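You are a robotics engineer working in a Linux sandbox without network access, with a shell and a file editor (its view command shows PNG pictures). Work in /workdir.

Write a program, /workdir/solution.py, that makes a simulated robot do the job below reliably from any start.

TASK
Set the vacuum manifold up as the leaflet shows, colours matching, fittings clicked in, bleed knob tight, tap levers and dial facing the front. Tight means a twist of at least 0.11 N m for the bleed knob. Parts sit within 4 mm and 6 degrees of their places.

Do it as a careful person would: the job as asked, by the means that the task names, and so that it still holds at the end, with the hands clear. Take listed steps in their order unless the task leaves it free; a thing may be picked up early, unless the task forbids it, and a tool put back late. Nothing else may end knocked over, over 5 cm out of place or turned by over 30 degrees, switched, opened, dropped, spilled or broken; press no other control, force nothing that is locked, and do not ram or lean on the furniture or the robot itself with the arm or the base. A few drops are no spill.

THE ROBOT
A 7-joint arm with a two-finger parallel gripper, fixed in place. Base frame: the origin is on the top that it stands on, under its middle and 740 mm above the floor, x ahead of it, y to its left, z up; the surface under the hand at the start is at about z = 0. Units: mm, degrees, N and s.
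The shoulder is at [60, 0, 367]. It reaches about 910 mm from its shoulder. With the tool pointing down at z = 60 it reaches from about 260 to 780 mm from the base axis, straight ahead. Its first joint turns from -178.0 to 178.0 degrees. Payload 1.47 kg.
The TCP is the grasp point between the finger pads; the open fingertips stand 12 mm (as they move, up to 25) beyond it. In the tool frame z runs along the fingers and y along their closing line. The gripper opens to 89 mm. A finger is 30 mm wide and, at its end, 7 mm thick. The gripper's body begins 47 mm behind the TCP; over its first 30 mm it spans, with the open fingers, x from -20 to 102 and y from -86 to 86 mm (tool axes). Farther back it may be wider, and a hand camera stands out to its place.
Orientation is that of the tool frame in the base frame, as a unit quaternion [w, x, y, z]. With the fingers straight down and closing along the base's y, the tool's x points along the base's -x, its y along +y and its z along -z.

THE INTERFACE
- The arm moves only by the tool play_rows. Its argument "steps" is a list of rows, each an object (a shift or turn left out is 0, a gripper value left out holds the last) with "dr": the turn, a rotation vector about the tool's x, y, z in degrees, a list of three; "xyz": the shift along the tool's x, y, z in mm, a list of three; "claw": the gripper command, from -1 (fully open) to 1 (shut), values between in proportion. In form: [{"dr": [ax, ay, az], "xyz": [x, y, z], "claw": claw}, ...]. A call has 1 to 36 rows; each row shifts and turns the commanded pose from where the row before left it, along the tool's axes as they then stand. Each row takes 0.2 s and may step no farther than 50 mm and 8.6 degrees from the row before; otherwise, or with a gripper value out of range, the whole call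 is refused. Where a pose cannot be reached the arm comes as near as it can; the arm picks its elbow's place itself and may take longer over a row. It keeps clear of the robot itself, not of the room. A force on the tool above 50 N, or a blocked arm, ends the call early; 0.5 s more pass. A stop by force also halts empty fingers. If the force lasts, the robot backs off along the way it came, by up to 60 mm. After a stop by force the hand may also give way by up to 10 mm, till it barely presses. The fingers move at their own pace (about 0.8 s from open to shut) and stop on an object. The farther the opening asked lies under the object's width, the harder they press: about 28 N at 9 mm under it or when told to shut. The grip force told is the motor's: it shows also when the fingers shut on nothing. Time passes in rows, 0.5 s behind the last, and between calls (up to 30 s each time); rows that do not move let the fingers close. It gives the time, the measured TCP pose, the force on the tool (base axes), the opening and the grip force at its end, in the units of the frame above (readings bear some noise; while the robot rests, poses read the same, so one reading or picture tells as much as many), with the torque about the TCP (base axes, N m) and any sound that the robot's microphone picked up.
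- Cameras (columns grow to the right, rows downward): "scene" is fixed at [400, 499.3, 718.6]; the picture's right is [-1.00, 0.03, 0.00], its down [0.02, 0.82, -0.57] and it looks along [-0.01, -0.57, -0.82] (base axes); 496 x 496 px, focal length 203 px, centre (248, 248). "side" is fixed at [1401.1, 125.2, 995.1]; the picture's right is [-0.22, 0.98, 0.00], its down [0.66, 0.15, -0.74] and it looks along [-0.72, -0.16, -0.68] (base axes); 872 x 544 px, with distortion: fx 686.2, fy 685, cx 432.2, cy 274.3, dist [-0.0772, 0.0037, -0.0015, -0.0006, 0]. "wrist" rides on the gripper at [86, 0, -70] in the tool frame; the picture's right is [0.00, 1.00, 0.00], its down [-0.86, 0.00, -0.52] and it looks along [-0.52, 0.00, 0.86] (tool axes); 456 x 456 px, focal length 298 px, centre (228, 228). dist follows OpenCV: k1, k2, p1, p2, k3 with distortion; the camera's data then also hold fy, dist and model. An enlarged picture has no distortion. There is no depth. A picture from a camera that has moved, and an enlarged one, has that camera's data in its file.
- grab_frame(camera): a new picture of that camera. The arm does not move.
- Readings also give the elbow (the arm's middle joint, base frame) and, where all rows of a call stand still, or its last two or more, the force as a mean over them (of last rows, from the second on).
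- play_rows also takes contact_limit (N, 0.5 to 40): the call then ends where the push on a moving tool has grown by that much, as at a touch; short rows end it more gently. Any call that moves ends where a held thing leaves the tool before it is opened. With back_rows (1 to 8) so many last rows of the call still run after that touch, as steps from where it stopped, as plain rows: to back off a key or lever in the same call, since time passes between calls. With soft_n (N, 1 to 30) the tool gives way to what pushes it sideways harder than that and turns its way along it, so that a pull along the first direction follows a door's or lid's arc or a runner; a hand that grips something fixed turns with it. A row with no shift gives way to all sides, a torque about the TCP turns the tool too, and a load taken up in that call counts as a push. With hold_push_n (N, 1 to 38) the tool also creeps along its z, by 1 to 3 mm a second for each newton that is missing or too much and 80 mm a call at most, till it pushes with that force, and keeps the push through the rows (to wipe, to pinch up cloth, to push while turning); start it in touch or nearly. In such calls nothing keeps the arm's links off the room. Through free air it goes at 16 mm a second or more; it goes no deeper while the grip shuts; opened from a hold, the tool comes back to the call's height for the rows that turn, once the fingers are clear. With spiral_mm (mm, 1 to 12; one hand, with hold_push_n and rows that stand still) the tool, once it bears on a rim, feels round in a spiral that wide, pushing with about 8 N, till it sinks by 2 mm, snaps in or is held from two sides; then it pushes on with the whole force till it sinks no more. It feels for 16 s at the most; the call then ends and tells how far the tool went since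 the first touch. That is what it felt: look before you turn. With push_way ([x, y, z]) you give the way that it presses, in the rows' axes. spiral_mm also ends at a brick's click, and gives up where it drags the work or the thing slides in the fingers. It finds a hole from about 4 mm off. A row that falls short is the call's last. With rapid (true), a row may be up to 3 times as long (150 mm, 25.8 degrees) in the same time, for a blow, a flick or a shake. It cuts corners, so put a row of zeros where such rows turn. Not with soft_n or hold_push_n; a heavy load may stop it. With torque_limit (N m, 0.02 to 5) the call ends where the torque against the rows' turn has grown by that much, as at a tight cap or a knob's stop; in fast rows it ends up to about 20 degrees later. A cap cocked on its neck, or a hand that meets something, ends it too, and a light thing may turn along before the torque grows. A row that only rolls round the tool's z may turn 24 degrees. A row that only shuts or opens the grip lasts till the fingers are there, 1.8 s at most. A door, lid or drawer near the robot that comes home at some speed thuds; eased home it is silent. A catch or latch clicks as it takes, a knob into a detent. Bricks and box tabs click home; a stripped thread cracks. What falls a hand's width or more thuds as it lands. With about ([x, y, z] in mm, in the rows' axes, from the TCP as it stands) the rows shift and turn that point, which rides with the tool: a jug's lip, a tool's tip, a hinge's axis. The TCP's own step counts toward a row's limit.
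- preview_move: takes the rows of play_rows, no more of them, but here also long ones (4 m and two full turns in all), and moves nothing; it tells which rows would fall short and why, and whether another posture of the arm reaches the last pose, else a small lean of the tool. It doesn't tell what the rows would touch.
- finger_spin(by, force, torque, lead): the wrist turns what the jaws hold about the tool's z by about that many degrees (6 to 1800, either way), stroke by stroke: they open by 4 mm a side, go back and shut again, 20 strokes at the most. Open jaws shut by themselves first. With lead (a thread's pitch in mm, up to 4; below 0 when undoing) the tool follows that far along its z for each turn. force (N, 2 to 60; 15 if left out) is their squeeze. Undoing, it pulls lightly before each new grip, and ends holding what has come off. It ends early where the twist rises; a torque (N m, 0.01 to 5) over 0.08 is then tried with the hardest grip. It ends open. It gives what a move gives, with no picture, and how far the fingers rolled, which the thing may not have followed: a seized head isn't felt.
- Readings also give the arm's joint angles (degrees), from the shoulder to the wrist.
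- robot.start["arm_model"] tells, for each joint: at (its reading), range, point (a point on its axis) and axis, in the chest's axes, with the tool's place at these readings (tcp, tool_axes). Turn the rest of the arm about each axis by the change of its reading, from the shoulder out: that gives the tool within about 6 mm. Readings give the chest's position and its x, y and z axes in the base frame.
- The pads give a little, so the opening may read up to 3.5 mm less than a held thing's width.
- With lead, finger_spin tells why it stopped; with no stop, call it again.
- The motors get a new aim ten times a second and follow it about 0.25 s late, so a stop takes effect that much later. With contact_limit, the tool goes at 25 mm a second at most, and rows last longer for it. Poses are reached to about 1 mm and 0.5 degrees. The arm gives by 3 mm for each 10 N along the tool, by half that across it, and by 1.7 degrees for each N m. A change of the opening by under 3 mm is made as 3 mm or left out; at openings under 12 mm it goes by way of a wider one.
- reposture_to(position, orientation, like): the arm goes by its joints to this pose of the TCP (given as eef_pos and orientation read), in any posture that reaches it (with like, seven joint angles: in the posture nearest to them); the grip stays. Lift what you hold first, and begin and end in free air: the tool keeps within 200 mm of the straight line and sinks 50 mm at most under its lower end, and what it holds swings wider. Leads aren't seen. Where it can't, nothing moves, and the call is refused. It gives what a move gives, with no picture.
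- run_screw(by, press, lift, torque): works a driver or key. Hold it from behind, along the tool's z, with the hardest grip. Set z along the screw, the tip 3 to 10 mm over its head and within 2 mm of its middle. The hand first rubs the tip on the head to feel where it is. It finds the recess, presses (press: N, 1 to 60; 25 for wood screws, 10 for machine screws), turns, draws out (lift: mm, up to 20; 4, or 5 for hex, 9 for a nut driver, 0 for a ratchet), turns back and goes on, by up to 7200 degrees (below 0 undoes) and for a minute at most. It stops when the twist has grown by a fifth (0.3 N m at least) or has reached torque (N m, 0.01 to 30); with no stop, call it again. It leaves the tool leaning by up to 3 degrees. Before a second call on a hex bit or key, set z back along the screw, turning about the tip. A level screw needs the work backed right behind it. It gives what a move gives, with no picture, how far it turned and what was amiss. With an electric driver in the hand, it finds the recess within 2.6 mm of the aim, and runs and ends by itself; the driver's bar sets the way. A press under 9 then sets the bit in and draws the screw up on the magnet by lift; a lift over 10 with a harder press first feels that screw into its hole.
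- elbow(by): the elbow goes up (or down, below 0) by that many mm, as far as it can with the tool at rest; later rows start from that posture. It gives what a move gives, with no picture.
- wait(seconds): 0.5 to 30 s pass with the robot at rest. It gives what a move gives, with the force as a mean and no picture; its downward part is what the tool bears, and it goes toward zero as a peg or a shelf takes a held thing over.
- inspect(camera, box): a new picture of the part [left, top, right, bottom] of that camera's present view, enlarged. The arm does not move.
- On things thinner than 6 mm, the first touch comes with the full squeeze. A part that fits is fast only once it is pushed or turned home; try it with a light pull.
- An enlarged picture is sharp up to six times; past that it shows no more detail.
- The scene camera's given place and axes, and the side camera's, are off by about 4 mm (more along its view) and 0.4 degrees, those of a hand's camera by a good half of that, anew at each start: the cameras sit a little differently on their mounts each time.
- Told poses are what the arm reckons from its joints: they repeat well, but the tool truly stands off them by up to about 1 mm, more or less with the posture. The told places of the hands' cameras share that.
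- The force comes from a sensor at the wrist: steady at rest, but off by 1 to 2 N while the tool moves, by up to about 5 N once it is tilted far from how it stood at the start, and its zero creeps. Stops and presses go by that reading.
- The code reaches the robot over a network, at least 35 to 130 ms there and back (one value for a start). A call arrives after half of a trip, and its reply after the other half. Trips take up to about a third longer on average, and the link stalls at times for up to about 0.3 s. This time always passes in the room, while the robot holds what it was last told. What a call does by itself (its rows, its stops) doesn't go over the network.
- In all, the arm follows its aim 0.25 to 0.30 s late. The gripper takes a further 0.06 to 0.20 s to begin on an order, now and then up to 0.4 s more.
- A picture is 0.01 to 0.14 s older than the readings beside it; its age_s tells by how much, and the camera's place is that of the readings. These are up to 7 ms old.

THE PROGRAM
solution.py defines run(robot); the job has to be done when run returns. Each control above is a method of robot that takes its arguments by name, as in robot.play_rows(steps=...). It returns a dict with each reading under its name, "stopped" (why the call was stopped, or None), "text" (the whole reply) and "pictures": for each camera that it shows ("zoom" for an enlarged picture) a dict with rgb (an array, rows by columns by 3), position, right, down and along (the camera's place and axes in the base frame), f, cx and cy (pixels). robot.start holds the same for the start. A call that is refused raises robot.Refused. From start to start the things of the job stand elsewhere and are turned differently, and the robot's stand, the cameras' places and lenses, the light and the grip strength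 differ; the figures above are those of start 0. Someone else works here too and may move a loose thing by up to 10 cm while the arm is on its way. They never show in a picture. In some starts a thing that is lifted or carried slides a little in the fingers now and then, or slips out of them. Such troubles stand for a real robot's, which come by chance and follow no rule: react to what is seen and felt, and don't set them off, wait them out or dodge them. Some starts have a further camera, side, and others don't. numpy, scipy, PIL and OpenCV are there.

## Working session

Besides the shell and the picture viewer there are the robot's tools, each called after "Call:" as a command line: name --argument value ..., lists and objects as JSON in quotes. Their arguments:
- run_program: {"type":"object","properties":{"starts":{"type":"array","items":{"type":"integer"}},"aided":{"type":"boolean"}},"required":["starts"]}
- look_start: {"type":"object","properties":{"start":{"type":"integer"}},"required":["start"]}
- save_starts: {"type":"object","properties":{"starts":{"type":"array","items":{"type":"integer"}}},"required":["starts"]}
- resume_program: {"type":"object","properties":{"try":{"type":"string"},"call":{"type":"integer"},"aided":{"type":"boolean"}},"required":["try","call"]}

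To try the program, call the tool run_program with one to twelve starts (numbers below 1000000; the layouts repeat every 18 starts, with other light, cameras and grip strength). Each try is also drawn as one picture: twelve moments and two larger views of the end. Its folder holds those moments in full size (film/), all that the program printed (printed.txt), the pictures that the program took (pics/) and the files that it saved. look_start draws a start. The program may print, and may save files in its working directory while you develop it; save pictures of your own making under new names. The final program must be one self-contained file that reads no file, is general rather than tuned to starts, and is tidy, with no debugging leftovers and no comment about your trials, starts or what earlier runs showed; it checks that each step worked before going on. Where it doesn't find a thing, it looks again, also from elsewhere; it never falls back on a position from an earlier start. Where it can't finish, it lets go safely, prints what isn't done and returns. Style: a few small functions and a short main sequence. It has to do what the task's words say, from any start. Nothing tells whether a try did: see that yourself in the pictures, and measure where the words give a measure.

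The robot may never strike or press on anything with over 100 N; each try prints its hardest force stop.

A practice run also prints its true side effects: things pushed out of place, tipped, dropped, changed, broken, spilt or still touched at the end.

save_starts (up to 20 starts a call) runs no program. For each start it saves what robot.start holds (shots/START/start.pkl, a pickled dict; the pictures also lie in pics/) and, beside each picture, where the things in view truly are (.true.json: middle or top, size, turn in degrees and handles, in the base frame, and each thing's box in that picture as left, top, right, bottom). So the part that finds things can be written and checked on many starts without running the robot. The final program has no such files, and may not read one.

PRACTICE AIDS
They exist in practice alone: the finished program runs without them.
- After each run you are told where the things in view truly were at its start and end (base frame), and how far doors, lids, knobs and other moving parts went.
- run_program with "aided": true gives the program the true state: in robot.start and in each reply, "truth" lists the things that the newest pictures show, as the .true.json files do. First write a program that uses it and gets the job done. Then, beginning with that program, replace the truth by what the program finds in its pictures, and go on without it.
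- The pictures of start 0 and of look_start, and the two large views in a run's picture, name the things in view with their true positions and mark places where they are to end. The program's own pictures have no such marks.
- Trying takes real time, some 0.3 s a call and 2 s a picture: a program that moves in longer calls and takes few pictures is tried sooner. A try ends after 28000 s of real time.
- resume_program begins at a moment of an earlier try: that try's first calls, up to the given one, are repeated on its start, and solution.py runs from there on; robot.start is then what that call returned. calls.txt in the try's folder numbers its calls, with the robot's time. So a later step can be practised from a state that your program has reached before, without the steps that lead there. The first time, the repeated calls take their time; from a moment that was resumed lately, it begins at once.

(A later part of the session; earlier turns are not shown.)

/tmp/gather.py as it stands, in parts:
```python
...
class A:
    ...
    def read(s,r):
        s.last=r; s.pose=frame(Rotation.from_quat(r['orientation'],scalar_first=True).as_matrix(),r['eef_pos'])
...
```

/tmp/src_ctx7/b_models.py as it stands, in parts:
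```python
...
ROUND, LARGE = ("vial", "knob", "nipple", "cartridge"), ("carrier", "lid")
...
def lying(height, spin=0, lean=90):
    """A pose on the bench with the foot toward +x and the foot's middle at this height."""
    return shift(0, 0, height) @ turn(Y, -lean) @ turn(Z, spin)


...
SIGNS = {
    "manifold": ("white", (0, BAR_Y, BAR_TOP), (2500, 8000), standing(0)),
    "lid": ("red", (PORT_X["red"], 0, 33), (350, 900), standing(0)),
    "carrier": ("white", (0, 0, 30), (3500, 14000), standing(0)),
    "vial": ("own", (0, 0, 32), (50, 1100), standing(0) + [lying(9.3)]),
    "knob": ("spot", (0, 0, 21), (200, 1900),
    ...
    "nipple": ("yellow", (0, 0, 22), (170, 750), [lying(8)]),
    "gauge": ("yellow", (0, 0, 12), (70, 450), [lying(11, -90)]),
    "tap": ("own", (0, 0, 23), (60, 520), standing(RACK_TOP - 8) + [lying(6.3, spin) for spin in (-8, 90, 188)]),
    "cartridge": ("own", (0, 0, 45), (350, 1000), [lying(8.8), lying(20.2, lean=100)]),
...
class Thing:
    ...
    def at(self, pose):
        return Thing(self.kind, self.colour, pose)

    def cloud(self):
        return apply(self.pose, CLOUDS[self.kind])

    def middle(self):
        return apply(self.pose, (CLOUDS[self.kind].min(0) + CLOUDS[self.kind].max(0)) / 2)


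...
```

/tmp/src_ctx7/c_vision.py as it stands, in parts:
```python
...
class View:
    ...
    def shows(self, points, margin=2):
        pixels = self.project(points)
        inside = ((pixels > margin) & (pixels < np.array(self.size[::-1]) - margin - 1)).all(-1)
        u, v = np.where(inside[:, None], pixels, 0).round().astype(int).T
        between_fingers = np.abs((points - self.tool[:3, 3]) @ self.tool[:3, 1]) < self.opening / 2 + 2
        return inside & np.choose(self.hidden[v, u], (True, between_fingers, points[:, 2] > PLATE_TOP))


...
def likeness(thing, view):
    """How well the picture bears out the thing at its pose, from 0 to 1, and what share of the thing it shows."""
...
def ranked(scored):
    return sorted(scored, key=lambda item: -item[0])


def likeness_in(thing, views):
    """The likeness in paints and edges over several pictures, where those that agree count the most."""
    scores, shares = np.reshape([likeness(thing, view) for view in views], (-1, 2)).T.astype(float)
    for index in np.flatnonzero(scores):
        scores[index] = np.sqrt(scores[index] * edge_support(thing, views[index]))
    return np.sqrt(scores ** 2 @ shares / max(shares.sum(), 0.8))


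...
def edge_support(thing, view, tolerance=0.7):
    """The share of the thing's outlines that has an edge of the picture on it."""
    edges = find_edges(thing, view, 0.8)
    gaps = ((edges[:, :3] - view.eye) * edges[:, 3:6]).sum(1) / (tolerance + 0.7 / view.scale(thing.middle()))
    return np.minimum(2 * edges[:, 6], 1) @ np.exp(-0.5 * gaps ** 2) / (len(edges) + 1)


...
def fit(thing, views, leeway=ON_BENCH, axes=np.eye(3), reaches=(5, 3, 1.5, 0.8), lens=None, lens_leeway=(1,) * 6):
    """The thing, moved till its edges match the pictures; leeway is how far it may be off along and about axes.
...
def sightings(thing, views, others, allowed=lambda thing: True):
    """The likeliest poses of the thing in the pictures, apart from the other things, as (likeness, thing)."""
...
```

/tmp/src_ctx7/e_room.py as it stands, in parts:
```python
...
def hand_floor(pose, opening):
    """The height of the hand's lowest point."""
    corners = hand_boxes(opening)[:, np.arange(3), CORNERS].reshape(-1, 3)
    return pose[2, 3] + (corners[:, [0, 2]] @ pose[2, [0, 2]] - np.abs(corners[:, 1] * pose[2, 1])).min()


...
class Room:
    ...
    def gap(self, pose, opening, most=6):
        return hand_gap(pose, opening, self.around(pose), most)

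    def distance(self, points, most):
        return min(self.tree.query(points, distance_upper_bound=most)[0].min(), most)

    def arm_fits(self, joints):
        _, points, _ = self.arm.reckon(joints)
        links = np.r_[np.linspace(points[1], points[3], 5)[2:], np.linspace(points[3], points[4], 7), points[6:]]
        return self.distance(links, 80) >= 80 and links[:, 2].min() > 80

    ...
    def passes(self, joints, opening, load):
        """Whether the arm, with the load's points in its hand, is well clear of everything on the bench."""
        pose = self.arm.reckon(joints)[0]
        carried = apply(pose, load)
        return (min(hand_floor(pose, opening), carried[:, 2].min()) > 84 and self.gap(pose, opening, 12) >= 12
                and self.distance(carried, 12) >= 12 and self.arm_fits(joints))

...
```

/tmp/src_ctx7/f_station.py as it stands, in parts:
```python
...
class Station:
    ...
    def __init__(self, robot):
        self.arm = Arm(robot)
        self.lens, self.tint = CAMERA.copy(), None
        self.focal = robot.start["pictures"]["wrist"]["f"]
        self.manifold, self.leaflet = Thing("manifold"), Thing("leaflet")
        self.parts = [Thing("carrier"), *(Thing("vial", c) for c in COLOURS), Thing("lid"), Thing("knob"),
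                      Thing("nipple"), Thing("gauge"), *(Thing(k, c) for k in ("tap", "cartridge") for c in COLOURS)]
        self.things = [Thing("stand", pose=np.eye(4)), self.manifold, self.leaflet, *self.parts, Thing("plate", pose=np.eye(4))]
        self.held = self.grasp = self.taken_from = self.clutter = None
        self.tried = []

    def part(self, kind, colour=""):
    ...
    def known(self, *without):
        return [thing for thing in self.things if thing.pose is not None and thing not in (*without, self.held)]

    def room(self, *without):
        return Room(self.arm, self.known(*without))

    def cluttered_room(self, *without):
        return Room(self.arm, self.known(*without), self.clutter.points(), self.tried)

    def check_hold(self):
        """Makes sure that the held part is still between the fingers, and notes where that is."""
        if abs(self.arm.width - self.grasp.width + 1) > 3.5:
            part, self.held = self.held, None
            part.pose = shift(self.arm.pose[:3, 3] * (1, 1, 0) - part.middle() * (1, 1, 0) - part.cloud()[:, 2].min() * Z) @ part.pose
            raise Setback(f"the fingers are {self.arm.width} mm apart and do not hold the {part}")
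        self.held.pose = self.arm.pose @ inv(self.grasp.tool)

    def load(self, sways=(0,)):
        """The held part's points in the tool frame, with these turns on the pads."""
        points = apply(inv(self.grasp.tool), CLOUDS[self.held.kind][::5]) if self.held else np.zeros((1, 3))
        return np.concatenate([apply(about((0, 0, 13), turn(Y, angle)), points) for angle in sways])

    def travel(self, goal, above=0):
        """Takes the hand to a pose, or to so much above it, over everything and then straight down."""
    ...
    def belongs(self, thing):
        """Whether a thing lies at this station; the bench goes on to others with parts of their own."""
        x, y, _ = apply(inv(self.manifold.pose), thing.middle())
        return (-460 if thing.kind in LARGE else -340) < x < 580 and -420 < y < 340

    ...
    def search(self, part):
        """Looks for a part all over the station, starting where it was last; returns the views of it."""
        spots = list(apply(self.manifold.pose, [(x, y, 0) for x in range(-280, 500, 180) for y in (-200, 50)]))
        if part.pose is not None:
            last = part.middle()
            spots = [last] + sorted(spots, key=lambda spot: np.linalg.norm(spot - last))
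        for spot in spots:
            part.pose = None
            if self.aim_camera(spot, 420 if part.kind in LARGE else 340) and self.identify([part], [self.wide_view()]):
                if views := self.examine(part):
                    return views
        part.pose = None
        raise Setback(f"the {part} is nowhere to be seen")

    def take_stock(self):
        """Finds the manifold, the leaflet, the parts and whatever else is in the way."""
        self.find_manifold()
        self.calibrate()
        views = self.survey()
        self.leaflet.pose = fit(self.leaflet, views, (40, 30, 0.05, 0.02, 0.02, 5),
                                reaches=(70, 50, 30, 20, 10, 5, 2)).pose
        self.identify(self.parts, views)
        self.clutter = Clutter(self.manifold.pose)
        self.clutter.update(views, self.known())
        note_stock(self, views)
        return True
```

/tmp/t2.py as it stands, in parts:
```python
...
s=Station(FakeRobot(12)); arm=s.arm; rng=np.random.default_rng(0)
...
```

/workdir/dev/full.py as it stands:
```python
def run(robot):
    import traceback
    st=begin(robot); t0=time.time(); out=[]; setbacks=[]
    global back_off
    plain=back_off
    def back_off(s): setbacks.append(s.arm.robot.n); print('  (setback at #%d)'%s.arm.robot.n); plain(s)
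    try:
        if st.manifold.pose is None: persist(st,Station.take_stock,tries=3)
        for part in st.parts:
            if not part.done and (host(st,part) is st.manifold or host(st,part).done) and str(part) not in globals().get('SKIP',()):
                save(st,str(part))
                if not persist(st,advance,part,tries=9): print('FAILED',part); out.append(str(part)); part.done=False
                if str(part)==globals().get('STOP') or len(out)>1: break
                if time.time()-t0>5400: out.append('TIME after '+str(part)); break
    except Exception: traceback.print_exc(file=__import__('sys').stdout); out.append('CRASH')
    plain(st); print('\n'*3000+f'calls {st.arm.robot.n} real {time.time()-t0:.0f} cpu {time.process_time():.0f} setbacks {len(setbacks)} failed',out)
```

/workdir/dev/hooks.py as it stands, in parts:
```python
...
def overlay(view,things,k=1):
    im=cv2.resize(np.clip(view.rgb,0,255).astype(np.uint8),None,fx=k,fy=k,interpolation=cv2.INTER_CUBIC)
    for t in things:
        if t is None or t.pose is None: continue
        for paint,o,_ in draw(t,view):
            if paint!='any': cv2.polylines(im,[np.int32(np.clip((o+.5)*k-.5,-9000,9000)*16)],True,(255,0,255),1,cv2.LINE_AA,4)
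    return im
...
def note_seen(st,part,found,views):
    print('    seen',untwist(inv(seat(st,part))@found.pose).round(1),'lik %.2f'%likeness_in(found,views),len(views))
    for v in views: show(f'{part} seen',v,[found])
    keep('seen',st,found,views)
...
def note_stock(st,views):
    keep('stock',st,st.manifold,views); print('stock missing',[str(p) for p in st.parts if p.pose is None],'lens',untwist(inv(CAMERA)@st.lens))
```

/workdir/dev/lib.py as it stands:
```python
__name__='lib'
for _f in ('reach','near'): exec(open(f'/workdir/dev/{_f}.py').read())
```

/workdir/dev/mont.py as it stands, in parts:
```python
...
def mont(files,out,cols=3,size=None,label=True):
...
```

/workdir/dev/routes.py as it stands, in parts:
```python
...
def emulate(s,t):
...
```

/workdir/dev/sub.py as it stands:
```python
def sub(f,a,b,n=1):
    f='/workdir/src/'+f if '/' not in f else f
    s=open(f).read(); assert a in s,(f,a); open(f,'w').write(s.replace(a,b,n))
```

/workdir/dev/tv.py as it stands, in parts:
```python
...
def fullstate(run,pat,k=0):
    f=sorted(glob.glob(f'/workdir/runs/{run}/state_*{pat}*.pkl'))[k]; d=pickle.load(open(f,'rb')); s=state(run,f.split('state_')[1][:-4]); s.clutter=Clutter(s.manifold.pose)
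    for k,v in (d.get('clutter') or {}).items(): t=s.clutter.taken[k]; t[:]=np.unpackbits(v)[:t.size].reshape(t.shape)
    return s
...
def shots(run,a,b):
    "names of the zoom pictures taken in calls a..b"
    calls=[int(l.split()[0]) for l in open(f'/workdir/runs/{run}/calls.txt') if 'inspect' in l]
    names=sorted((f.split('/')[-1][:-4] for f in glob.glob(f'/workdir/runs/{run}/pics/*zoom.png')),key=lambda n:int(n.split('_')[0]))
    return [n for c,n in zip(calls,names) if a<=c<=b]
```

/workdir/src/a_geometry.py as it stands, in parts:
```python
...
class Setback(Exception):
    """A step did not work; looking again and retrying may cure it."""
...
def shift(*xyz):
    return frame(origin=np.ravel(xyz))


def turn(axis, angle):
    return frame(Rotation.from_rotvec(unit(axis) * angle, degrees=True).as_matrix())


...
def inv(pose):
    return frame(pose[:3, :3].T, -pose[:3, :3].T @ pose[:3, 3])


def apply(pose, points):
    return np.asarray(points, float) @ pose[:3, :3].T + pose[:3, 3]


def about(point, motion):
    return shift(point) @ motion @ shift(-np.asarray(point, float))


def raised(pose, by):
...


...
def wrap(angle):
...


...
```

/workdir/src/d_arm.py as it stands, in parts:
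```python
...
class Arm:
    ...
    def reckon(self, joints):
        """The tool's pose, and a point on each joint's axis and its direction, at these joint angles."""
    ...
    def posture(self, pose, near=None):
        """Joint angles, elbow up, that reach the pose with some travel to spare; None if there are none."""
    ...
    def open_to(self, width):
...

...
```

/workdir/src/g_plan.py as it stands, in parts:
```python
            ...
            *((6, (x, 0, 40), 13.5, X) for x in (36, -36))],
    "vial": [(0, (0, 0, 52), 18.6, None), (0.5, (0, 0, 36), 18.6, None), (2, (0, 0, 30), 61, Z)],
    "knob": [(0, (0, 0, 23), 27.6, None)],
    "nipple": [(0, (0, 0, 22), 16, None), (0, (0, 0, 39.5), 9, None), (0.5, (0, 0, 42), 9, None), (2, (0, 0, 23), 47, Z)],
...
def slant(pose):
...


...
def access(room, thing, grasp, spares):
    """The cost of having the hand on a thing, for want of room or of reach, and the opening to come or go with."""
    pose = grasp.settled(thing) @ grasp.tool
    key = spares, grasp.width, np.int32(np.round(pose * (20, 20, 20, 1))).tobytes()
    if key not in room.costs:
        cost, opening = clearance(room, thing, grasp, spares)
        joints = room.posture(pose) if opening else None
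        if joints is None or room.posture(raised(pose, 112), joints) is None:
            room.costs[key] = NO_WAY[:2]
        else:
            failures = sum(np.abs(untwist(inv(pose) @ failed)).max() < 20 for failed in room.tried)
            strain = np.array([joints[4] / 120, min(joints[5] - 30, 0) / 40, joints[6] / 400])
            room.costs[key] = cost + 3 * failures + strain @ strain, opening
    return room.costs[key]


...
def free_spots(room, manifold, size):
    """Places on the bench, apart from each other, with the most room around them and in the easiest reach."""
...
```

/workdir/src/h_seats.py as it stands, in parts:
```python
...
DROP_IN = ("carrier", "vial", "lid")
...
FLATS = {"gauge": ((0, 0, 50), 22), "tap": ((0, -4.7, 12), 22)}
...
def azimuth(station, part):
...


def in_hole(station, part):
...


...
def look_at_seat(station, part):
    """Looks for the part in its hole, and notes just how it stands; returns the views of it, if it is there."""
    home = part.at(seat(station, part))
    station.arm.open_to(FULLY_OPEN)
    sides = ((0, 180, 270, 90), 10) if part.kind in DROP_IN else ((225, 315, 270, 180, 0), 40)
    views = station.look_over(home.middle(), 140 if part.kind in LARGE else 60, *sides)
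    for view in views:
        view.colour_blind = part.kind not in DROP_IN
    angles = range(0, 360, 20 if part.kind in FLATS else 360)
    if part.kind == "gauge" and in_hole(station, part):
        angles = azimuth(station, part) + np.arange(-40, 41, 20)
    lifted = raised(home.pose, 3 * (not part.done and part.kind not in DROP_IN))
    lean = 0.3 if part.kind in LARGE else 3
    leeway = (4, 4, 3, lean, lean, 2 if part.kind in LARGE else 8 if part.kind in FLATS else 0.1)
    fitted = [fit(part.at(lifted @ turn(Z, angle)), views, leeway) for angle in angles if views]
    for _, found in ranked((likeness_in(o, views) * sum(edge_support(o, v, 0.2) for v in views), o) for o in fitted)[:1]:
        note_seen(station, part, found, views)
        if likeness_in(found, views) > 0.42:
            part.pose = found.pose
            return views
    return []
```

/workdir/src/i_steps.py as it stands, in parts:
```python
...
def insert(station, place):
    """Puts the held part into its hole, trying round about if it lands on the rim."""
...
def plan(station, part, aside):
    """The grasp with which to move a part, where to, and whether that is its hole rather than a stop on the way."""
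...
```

```bash
cd /workdir; cat > /tmp/t.py <<'E'
exec(open('/workdir/dev/lib.py').read())
d,vs,t=K(glob.glob('/workdir/runs/040_start14/k*stock*')[0]); s=fullstate('040_start14','yellow_vial')
v0=Thing('vial','yellow',shift(301,-12,0)); print(apply(inv(s.manifold.pose),v0.middle()), s.belongs(v0))
ims=[]
for v in vs:
    print(v.eye.round(),v.shows(v0.cloud()).mean().round(2),likeness(v0,v),[ (round(a,2),b.middle().round()) for a,b in sightings(Thing('vial','yellow'),[v],[t for t in s.known()],s.belongs)[:2]])
    ims.append(overlay(v,[v0]))
s.arm.width=88
for x,y in ((440,-200),(440,50),(260,-200)):
    point=apply(s.manifold.pose,(x,y,0)); room=s.room(); ok=[]
    for yaw in range(0,360,30):
        pose=shift(point)@turn(Z,yaw)@turn(X,180)@shift(0,0,-340)@turn(X,-8)@inv(s.lens); j=room.posture(pose); ok.append(0 if j is None else 1+room.passes(j,88,s.load()))
    print(point.round(),ok)
mont(ims,'/tmp/m.png',3,500)
E
rm /tmp/m.png; OMP_NUM_THREADS=1 python3 /tmp/t.py
```

```text
[ 437.73 -184.35   30.06] True
[ 157. -700.  430.] 0.0 (0, 0) []
[ 286. -480.  430.] 0.0 (0, 0) []
[ 286. -260.  430.] 0.5 (0, 0) [(np.float64(0.28), array([302.,  -7.,   9.]))]
[  56. -250.  430.] 0.0 (0, 0) [(np.float64(0.41), array([ 105., -188.,   30.]))]
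[  56. -471.  430.] 0.0 (0, 0) [(np.float64(0.39), array([ 103., -184.,   30.]))]
[317. -10.  -0.] [np.int64(2), np.int64(2), 0, 0, np.int64(2), np.int64(2), np.int64(2), np.int64(2), 0, 0, 0, 0]
[ 67. -10.  -0.] [0, 0, 0, 0, 0, 0, 0, 0, 0, 0, 0, 0]
[ 317. -190.   -0.] [np.int64(2), 0, 0, np.int64(2), np.int64(2), np.int64(2), np.int64(2), 0, 0, 0, np.int64(2), np.int64(2)]
```

View /tmp/m.png

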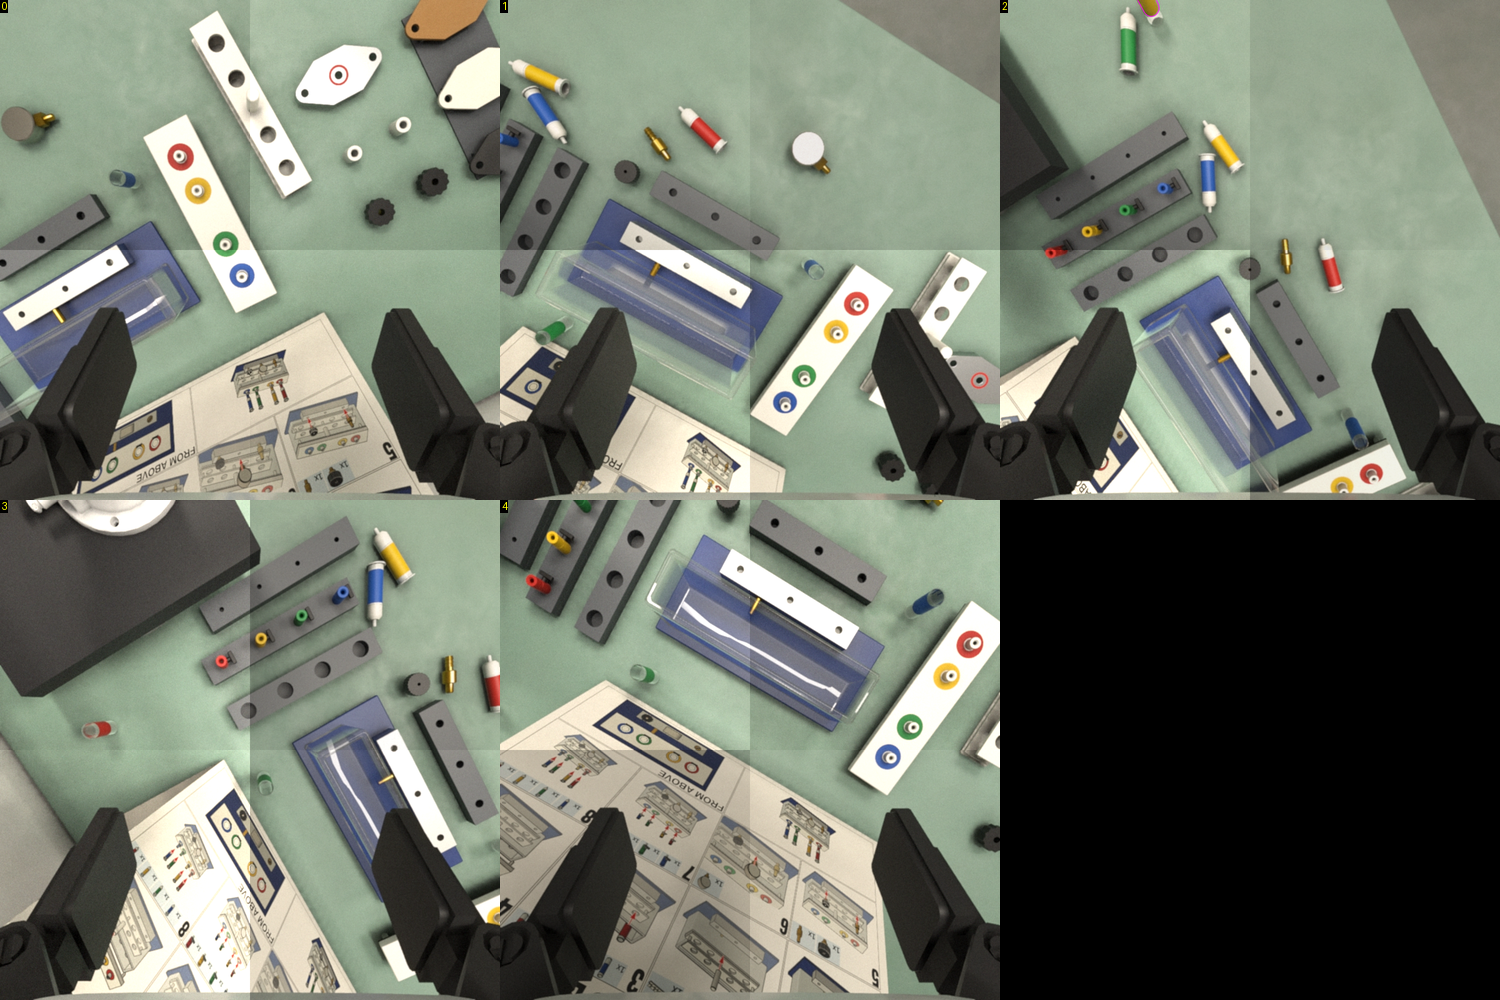

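```bash
cd /workdir; cat > /tmp/t.py <<'E'
exec(open('/workdir/dev/lib.py').read())
from PIL import Image
run='040_start14'; s=fullstate(run,'yellow_vial'); v0=Thing('vial','yellow',shift(301,-12,0))
calls=[l.split() for l in open(f'/workdir/runs/{run}/calls.txt')]; names=shots(run,150,228); print(len(names)); ims=[]
def tile(n):
    d=json.load(open(f'/workdir/runs/{run}/pics/{n}.json')); d['rgb']=np.array(Image.open(f'/workdir/runs/{run}/pics/{n}.png').convert('RGB')); return d
T=[tile(n) for n in names]; i=0
while i<len(T)-3:
    if all(np.allclose(T[i]['position'],T[i+k]['position'],atol=1) for k in range(4)):
        v=mk(T[i:i+4],s.tint,s.lens); i+=4; sh=v.shows(v0.cloud()).mean()
        print(v.eye.round(),sh.round(2),np.round(likeness(v0,v),2),[ (round(a,2),b.middle().round()) for a,b in sightings(Thing('vial','yellow'),[v],[t for t in s.known()],s.belongs)[:2]])
        if sh>0: ims.append(overlay(v,[]))
    else: i+=1
mont(ims,'/tmp/m.png',2,700)
E
rm /tmp/m.png; OMP_NUM_THREADS=1 python3 /tmp/t.py
```

```text
40
[ 317. -730.  340.] 0.0 [0 0] []
[  66. -730.  340.] 0.0 [0 0] []
[ 316. -550.  339.] 0.0 [0 0] []
[  65. -550.  340.] 0.0 [0 0] []
[ 315. -370.  340.] 0.0 [0 0] []
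[  67. -371.  340.] 0.0 [0 0] []
[ 317. -191.  340.] 0.34 [0 0] [(np.float64(0.45), array([  88., -195.,    9.])), (np.float64(0.32), array([  89., -195.,    9.]))]
[  66. -190.  341.] 0.0 [0 0] []
[316. -10. 340.] 1.0 [0.05 1.  ] []
```

View /tmp/m.png

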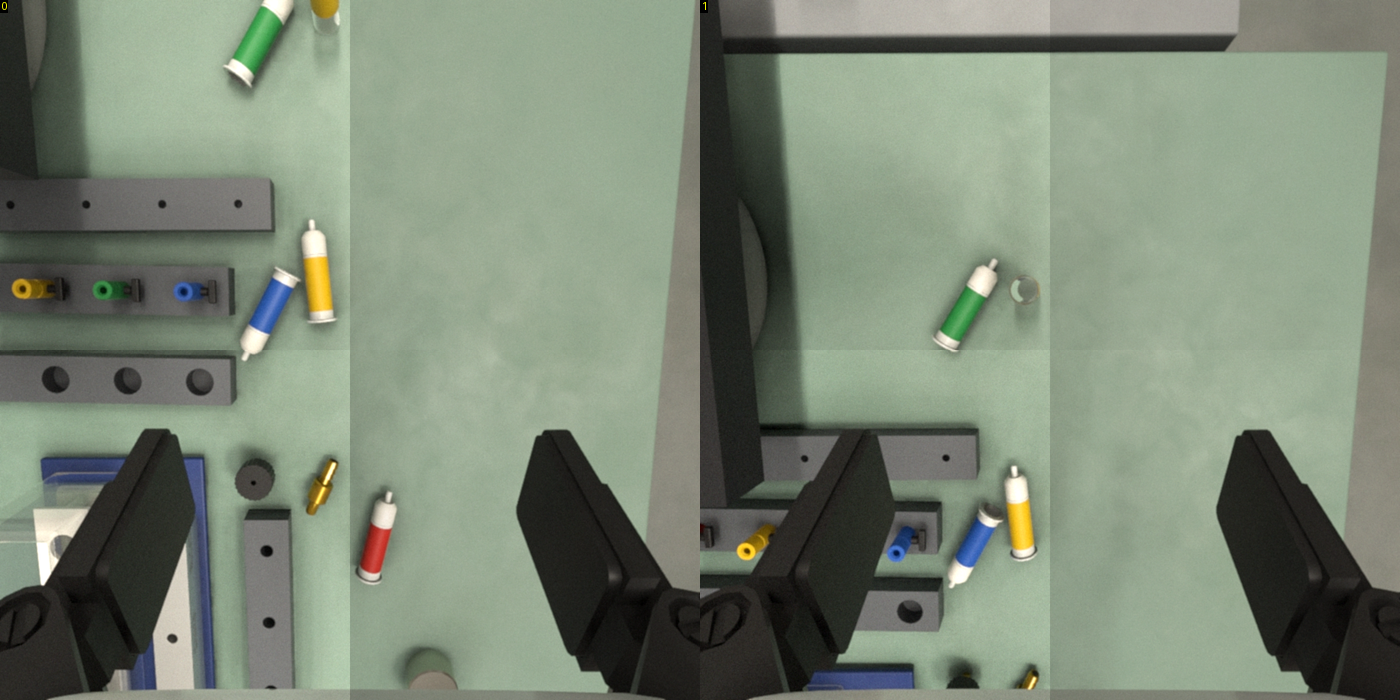

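```bash
cd /workdir; grep -h "stock missing" runs/0{37,38,40}_start*/printed.txt | cut -d']' -f1 | sort | uniq -c; cat > /tmp/t.py <<'E'
exec(open('/workdir/dev/routes.py').read())
s=fullstate('040_start13','carrier'); t=s.parts[0]; s.arm.width=30
g,place,direct=plan(s,t,False); pose=t.pose@g.tool; room=s.room(); near=s.arm.posture(pose); print(slant(pose),pose[:3,3].round(),near.round())
goal=raised(pose,max(50,95-hand_floor(pose,g.wide))); last=s.arm.posture(goal,near); print(last)
for h in (100,130,160,200,250,300,360,420):
    over=raised(goal,max(0,h-goal[2,3])); j=s.arm.posture(over,last)
    if j is None: print(h,None); continue
    P=s.arm.reckon(j)[0]; print(h,j.round(),'%.0f'%hand_floor(P,30),room.gap(P,30,12),room.distance(apply(P,s.load()),12),room.arm_fits(j))
    way=np.linspace(s.arm.joints,j,40); print('   ',''.join(str(int(room.passes(q,30,s.load()))) for q in way))
E
OMP_NUM_THREADS=1 python3 /tmp/t.py
```

```text
     19 stock missing [
      1 stock missing ['carrier'
      1 stock missing ['yellow vial'
8.000000009790533 [212. 136.  77.] [ 29.  -2.   5. 176. -54.  10. -40.]
None
100 None
130 None
160 None
200 [ 49. -48.   0. 177.  -9.  53. -73.] 174 12 12 True
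    1111111111111111111111111111111111111111
250 [ 50. -54.   0. 171.  -8.  66. -74.] 224 12 12 True
    1111111111111111111111111111111111111111
300 [ 50. -57.   0. 164.  -8.  75. -75.] 274 12 12 True
    1111111111111111111111111111111111111111
360 [ 50. -57.   1. 154.  -7.  85. -76.] 334 12 12 True
    1111111111111111111111111111111111111111
420 [ 51. -54.   1. 143.  -7.  93. -77.] 394 12 12 True
    1111111111111111111111111111111111111111
```

```bash
cd /workdir; cat > /tmp/e.py <<'E'
import sys,re; sys.path.insert(0,'/workdir/dev')
from sub import sub
G='/workdir/src/g_plan.py'; F='/workdir/src/f_station.py'
sub(G,'if joints is None or room.posture(raised(pose, 112), joints) is None:','if joints is None or any(room.posture(raised(pose, rise), joints) is None for rise in (112, 55)):')
sub(F,'''        self.tried = []
''','''        self.tried, self.dice = [], np.random.default_rng(0)
''')
sub(F,'''        """Looks for a part all over the station, starting where it was last; returns the views of it."""
        spots = list(apply(self.manifold.pose, [(x, y, 0) for x in range(-280, 500, 180) for y in (-200, 50)]))
''','''        """Looks for a part all over the station, starting where it was last; returns the views of it.

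        The viewpoints differ each time, since a vial does not show its label from straight above.
        """
        spots = list(apply(self.manifold.pose, [(*self.dice.uniform(-70, 70, 2) + (x, y), 0)
                                                for x in range(-280, 500, 180) for y in (-200, 50)]))
''')
sub(F,'''            spots = [last] + sorted(spots,''','''            spots = [last + 60 * turn(Z, self.dice.uniform(0, 360))[:3, 0]] + sorted(spots,''')
sub(F,'''        note_stock(self, views)
''','''        note_stock(self, views)
        for part in self.parts:
            if part.pose is None:
                with suppress(Setback):
                    self.search(part)
''')
E
python3 /tmp/e.py; cat > /tmp/t.py <<'E'
exec(open('/workdir/dev/routes.py').read())
for run in ('040_start13','040_start5','038_start12','038_start3','038_start4','040_start2'):
    s=fullstate(run,'carrier'); t=s.parts[0]; print(run,emulate(s,t))
s=fullstate('038_start17','_lid'); print(emulate(s,s.part('lid')))
E
OMP_NUM_THREADS=1 python3 /tmp/t.py; grep -A3 "^carrier #1[67]" runs/040_start13/printed.txt | cut -c1-120
```

```text
040_start13 ['w16 15/15']
040_start5 ['w16 8/8']
038_start12 ['w16 15/15']
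038_start3 ['w16 0/0']
038_start4 ['w16 0/0']
040_start2 ['w16 0/0']
['w58 0/0']
carrier #169 direct slants 38 38 w 16 30  lik 0.78 at [-297.  -35.   38.]
    hover lik 0.81 shown 0.95
    held 0.92 
    down [-0.3  0.8 -0.3] F [-0.5 -0.1  0. ] w 14.0 row 11: touch
```

```bash
cd /workdir; for f in runs/0{29,35,37,38,40}_start*/printed.txt; do awk -v f=$(basename $(dirname $f)) '/^[a-z].* #[0-9]+ (direct|DETOUR)/{last=$0} /left the tool|do not hold|has moved|nothing under/{print f": "substr(last,1,60)" => "substr($0,15,60)}' $f; done; echo; grep -h SLID runs/0{38,40}_start*/printed.txt | wc -l;  grep -h " held " runs/0{38,40}_start*/printed.txt | wc -l
```

```text
029_start10: carrier #64 direct slants 0 0 w 16 30 lik 0.69 => arrier has moved
029_start10: red vial #136 direct slants 0 0 w 18.6 32.6 lik 0.82 => red vial has moved
029_start17: lid #688 direct slants 0 0 w 58 72 lik 0.85 => rs are 12.3 mm apart and do not hold the lid
029_start9: lid #731 DETOUR slants 30 30 w 58 72 lik 0.85 => as moved
029_start9: lid #790 direct slants 0 0 w 58 72 lik 0.89 => rs are 34.8 mm apart and do not hold the lid
037_start5: knob #420 direct slants 0 0 w 27.6 41.6 lik 0.68 at [  61. - => the knob has moved.
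037_start5: knob #449 direct slants 0 0 w 27.6 41.6 lik 0.67 at [  61. - => the knob has moved.
037_start5: knob #579 direct slants 0 0 w 27.6 41.6 lik 0.66 at [  54. - => the knob has moved.
037_start5: knob #608 direct slants 0 0 w 27.6 41.6 lik 0.67 at [  54. - => the knob has moved.
037_start5: knob #637 direct slants 0 0 w 27.6 41.6 lik 0.66 at [  54. - => the knob has moved.
038_start16: nipple #588 direct slants 45 45 w 9 23 lik 0.91 at [ 120. -2 => the hand was held up (stopped in row 7: the held thing left 
040_start11: nipple #499 DETOUR slants 0 0 w 16 30  lik 0.91 at [  43. -2 => the arm was held up (the held thing left the tool; the comma
040_start2: nipple #497 direct slants 52 38 w 9 23  lik 0.89 at [   1. - => the hand was held up (stopped in row 3: the held thing left 
040_start5: red cartridge #1095 DETOUR slants 0 0 w 17.4 31.4  lik 0.91  => the arm was held up (the held thing left the tool; the comma

81
342
```

```bash
cd /workdir; cat > /tmp/e.py <<'E'
import sys,re; sys.path.insert(0,'/workdir/dev')
from sub import sub
G='/workdir/src/g_plan.py'; B='/workdir/src/b_models.py'
sub(B,'''(70, 450), [lying(11, -90)]),''','''(70, 450),
              [lying(11, -90), lying(11, 90), lying(3.7, 0, 66), lying(3.7, 180, 66)]),''')
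sub(G,'''              (2, (0, 0, 30), 61, Z)],
    "tap"''','''              (2, (0, 0, 30), 61, Z), (0, (0, 0, 44), 22, Y)],
    "tap"''')
E
python3 /tmp/e.py; cat > /tmp/t.py <<'E'
exec(open('/workdir/dev/routes.py').read())
g=Thing('gauge',pose=lying(3.7,0,66)); print(g.cloud()[:,2].min(), g.cloud()[g.cloud()[:,0]<-20][:,2].min())
for run in sys.argv[1:]:
  for name,kind,col,rests in (('red_vial','vial','red',[lying(9.3)]),('green_vial','vial','green',[lying(9.3)]),('_gauge','gauge','',SIGNS['gauge'][3][1:3])):
    for rest in rests:
        s=fullstate(run,name); t=s.part(kind,col); spot=next(free_spots(s.cluttered_room(t),s.manifold,30)); t.pose=shift(spot)@turn(Z,np.random.uniform(0,360))@rest
        t0=time.time(); print(run,t,emulate(s,t),'%.0fs'%(time.time()-t0),flush=True)
E
(OMP_NUM_THREADS=1 python3 /tmp/t.py 040_start{1,14} > /tmp/o1 & OMP_NUM_THREADS=1 python3 /tmp/t.py 040_start{2,8} > /tmp/o2; wait); cat /tmp/o1 /tmp/o2
```

```text
-0.0031249720235426715 -0.0031249720235426715
040_start1 red vial ['det w19 38/52', 'w19 0/0'] 18s
040_start1 green vial ['det w19 39/52', 'w19 0/0'] 20s
040_start1 gauge ['w40 30/60'] 3s
040_start1 gauge ['w22 30/36'] 3s
040_start14 red vial ['det w19 60/30', 'w19 0/0'] 11s
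040_start14 green vial ['det w19 60/30', 'w19 0/0'] 21s
040_start14 gauge ['w40 52/38'] 1s
040_start14 gauge ['w22 30/36'] 6s
-0.0031249720235426715 -0.0031249720235426715
040_start2 red vial ['det w19 30/60 SW', 'w19 0/0'] 18s
040_start2 green vial ['det w19 30/60', 'w19 8/8'] 25s
040_start2 gauge ['w40 30/60'] 2s
040_start2 gauge ['w22 15/51'] 1s
040_start8 red vial ['det w19 38/52', 'w19 0/0'] 12s
040_start8 green vial ['det w19 45/45', 'w19 0/0'] 18s
040_start8 gauge ['w40 52/38'] 1s
040_start8 gauge ['w22 30/36'] 2s
```

```bash
cd /workdir; cat > /tmp/e.py <<'E'
import sys,re; sys.path.insert(0,'/workdir/dev')
from sub import sub
H='/workdir/src/h_seats.py'
s=open(H).read(); a=s.index('    angles = range(0, 360, 20 if part.kind in FLATS else 360)')
s=s[:a]+'''    start = raised(home.pose, 3 * (not part.done and part.kind not in DROP_IN))
    if in_hole(station, part):
        start = start @ turn(Z, azimuth(station, part))
    lean = 0.3 if part.kind in LARGE else 3
    leeway = (4, 4, 3, lean, lean, 2 if part.kind in LARGE else 8 if part.kind in FLATS else 0.1)
    options = []
    for angle in range(0, 360, 20 if part.kind in FLATS else 360) if views else ():
        found = fit(part.at(start @ turn(Z, angle)), views, leeway)
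        merit = likeness_in(found, views) * sum(edge_support(found, view, 0.2) for view in views)
        options.append((merit * (1.1 if abs(wrap(angle)) < 30 else 1), found))
    for _, found in ranked(options)[:1]:
        note_seen(station, part, found, views)
        if likeness_in(found, views) > 0.42:
            part.pose = found.pose
            return views
    return []
'''
open(H,'w').write(s)
E
python3 /tmp/e.py; cat > dev/drop.py <<'E'
plain_carry=carry; DROP=[]
def carry(st,place):
    if not DROP:
        rng=np.random.default_rng(int(abs(st.manifold.pose[:2,3]).sum()))
        DROP.extend(['-']+[n for n,p in (('carrier',.25),('red vial',.6),('green vial',.5),('lid',.25),('knob',.5),('gauge',.6),('red tap',.5),('blue tap',.3),('yellow cartridge',.3)) if rng.random()<p]); print('DROPS',DROP)
    if str(st.held) in DROP:
        DROP.remove(str(st.held)); st.check_hold()
        for spot in itertools.islice(free_spots(st.cluttered_room(),st.manifold,110 if st.held.kind in LARGE else 45),4):
            pose=shift((spot-st.held.middle())*(1,1,0))@st.arm.pose
            for yaw in (0,60,-60,120,-120):
              with suppress(Setback):
                st.travel(about(spot,turn(Z,yaw))@pose,110-st.held.cloud()[:,2].min()); st.arm.open_to(st.grasp.wide); st.arm.open_to(0); print('DROPPED',st.held,'at',apply(inv(st.manifold.pose),spot).round(),st.arm.heard)
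                raise KeyError
    return plain_carry(st,place)
plain_insert=insert
def insert(st,place):
    try: plain_insert(st,place)
    except KeyError: raise Setback('dropped on purpose')
E
sed -i 's/len(out)>1/len(out)>3/; s/tries=9/tries=11/' dev/full.py; dev/build.sh dev/hooks.py dev/drop.py dev/full.py; rm -rf runs/037_start*/pics runs/029_start*/pics; df -h /workdir | tail -1
```

```text
1886 solution.py
/dev/vda        252G  6.0G   76G   8% /
```

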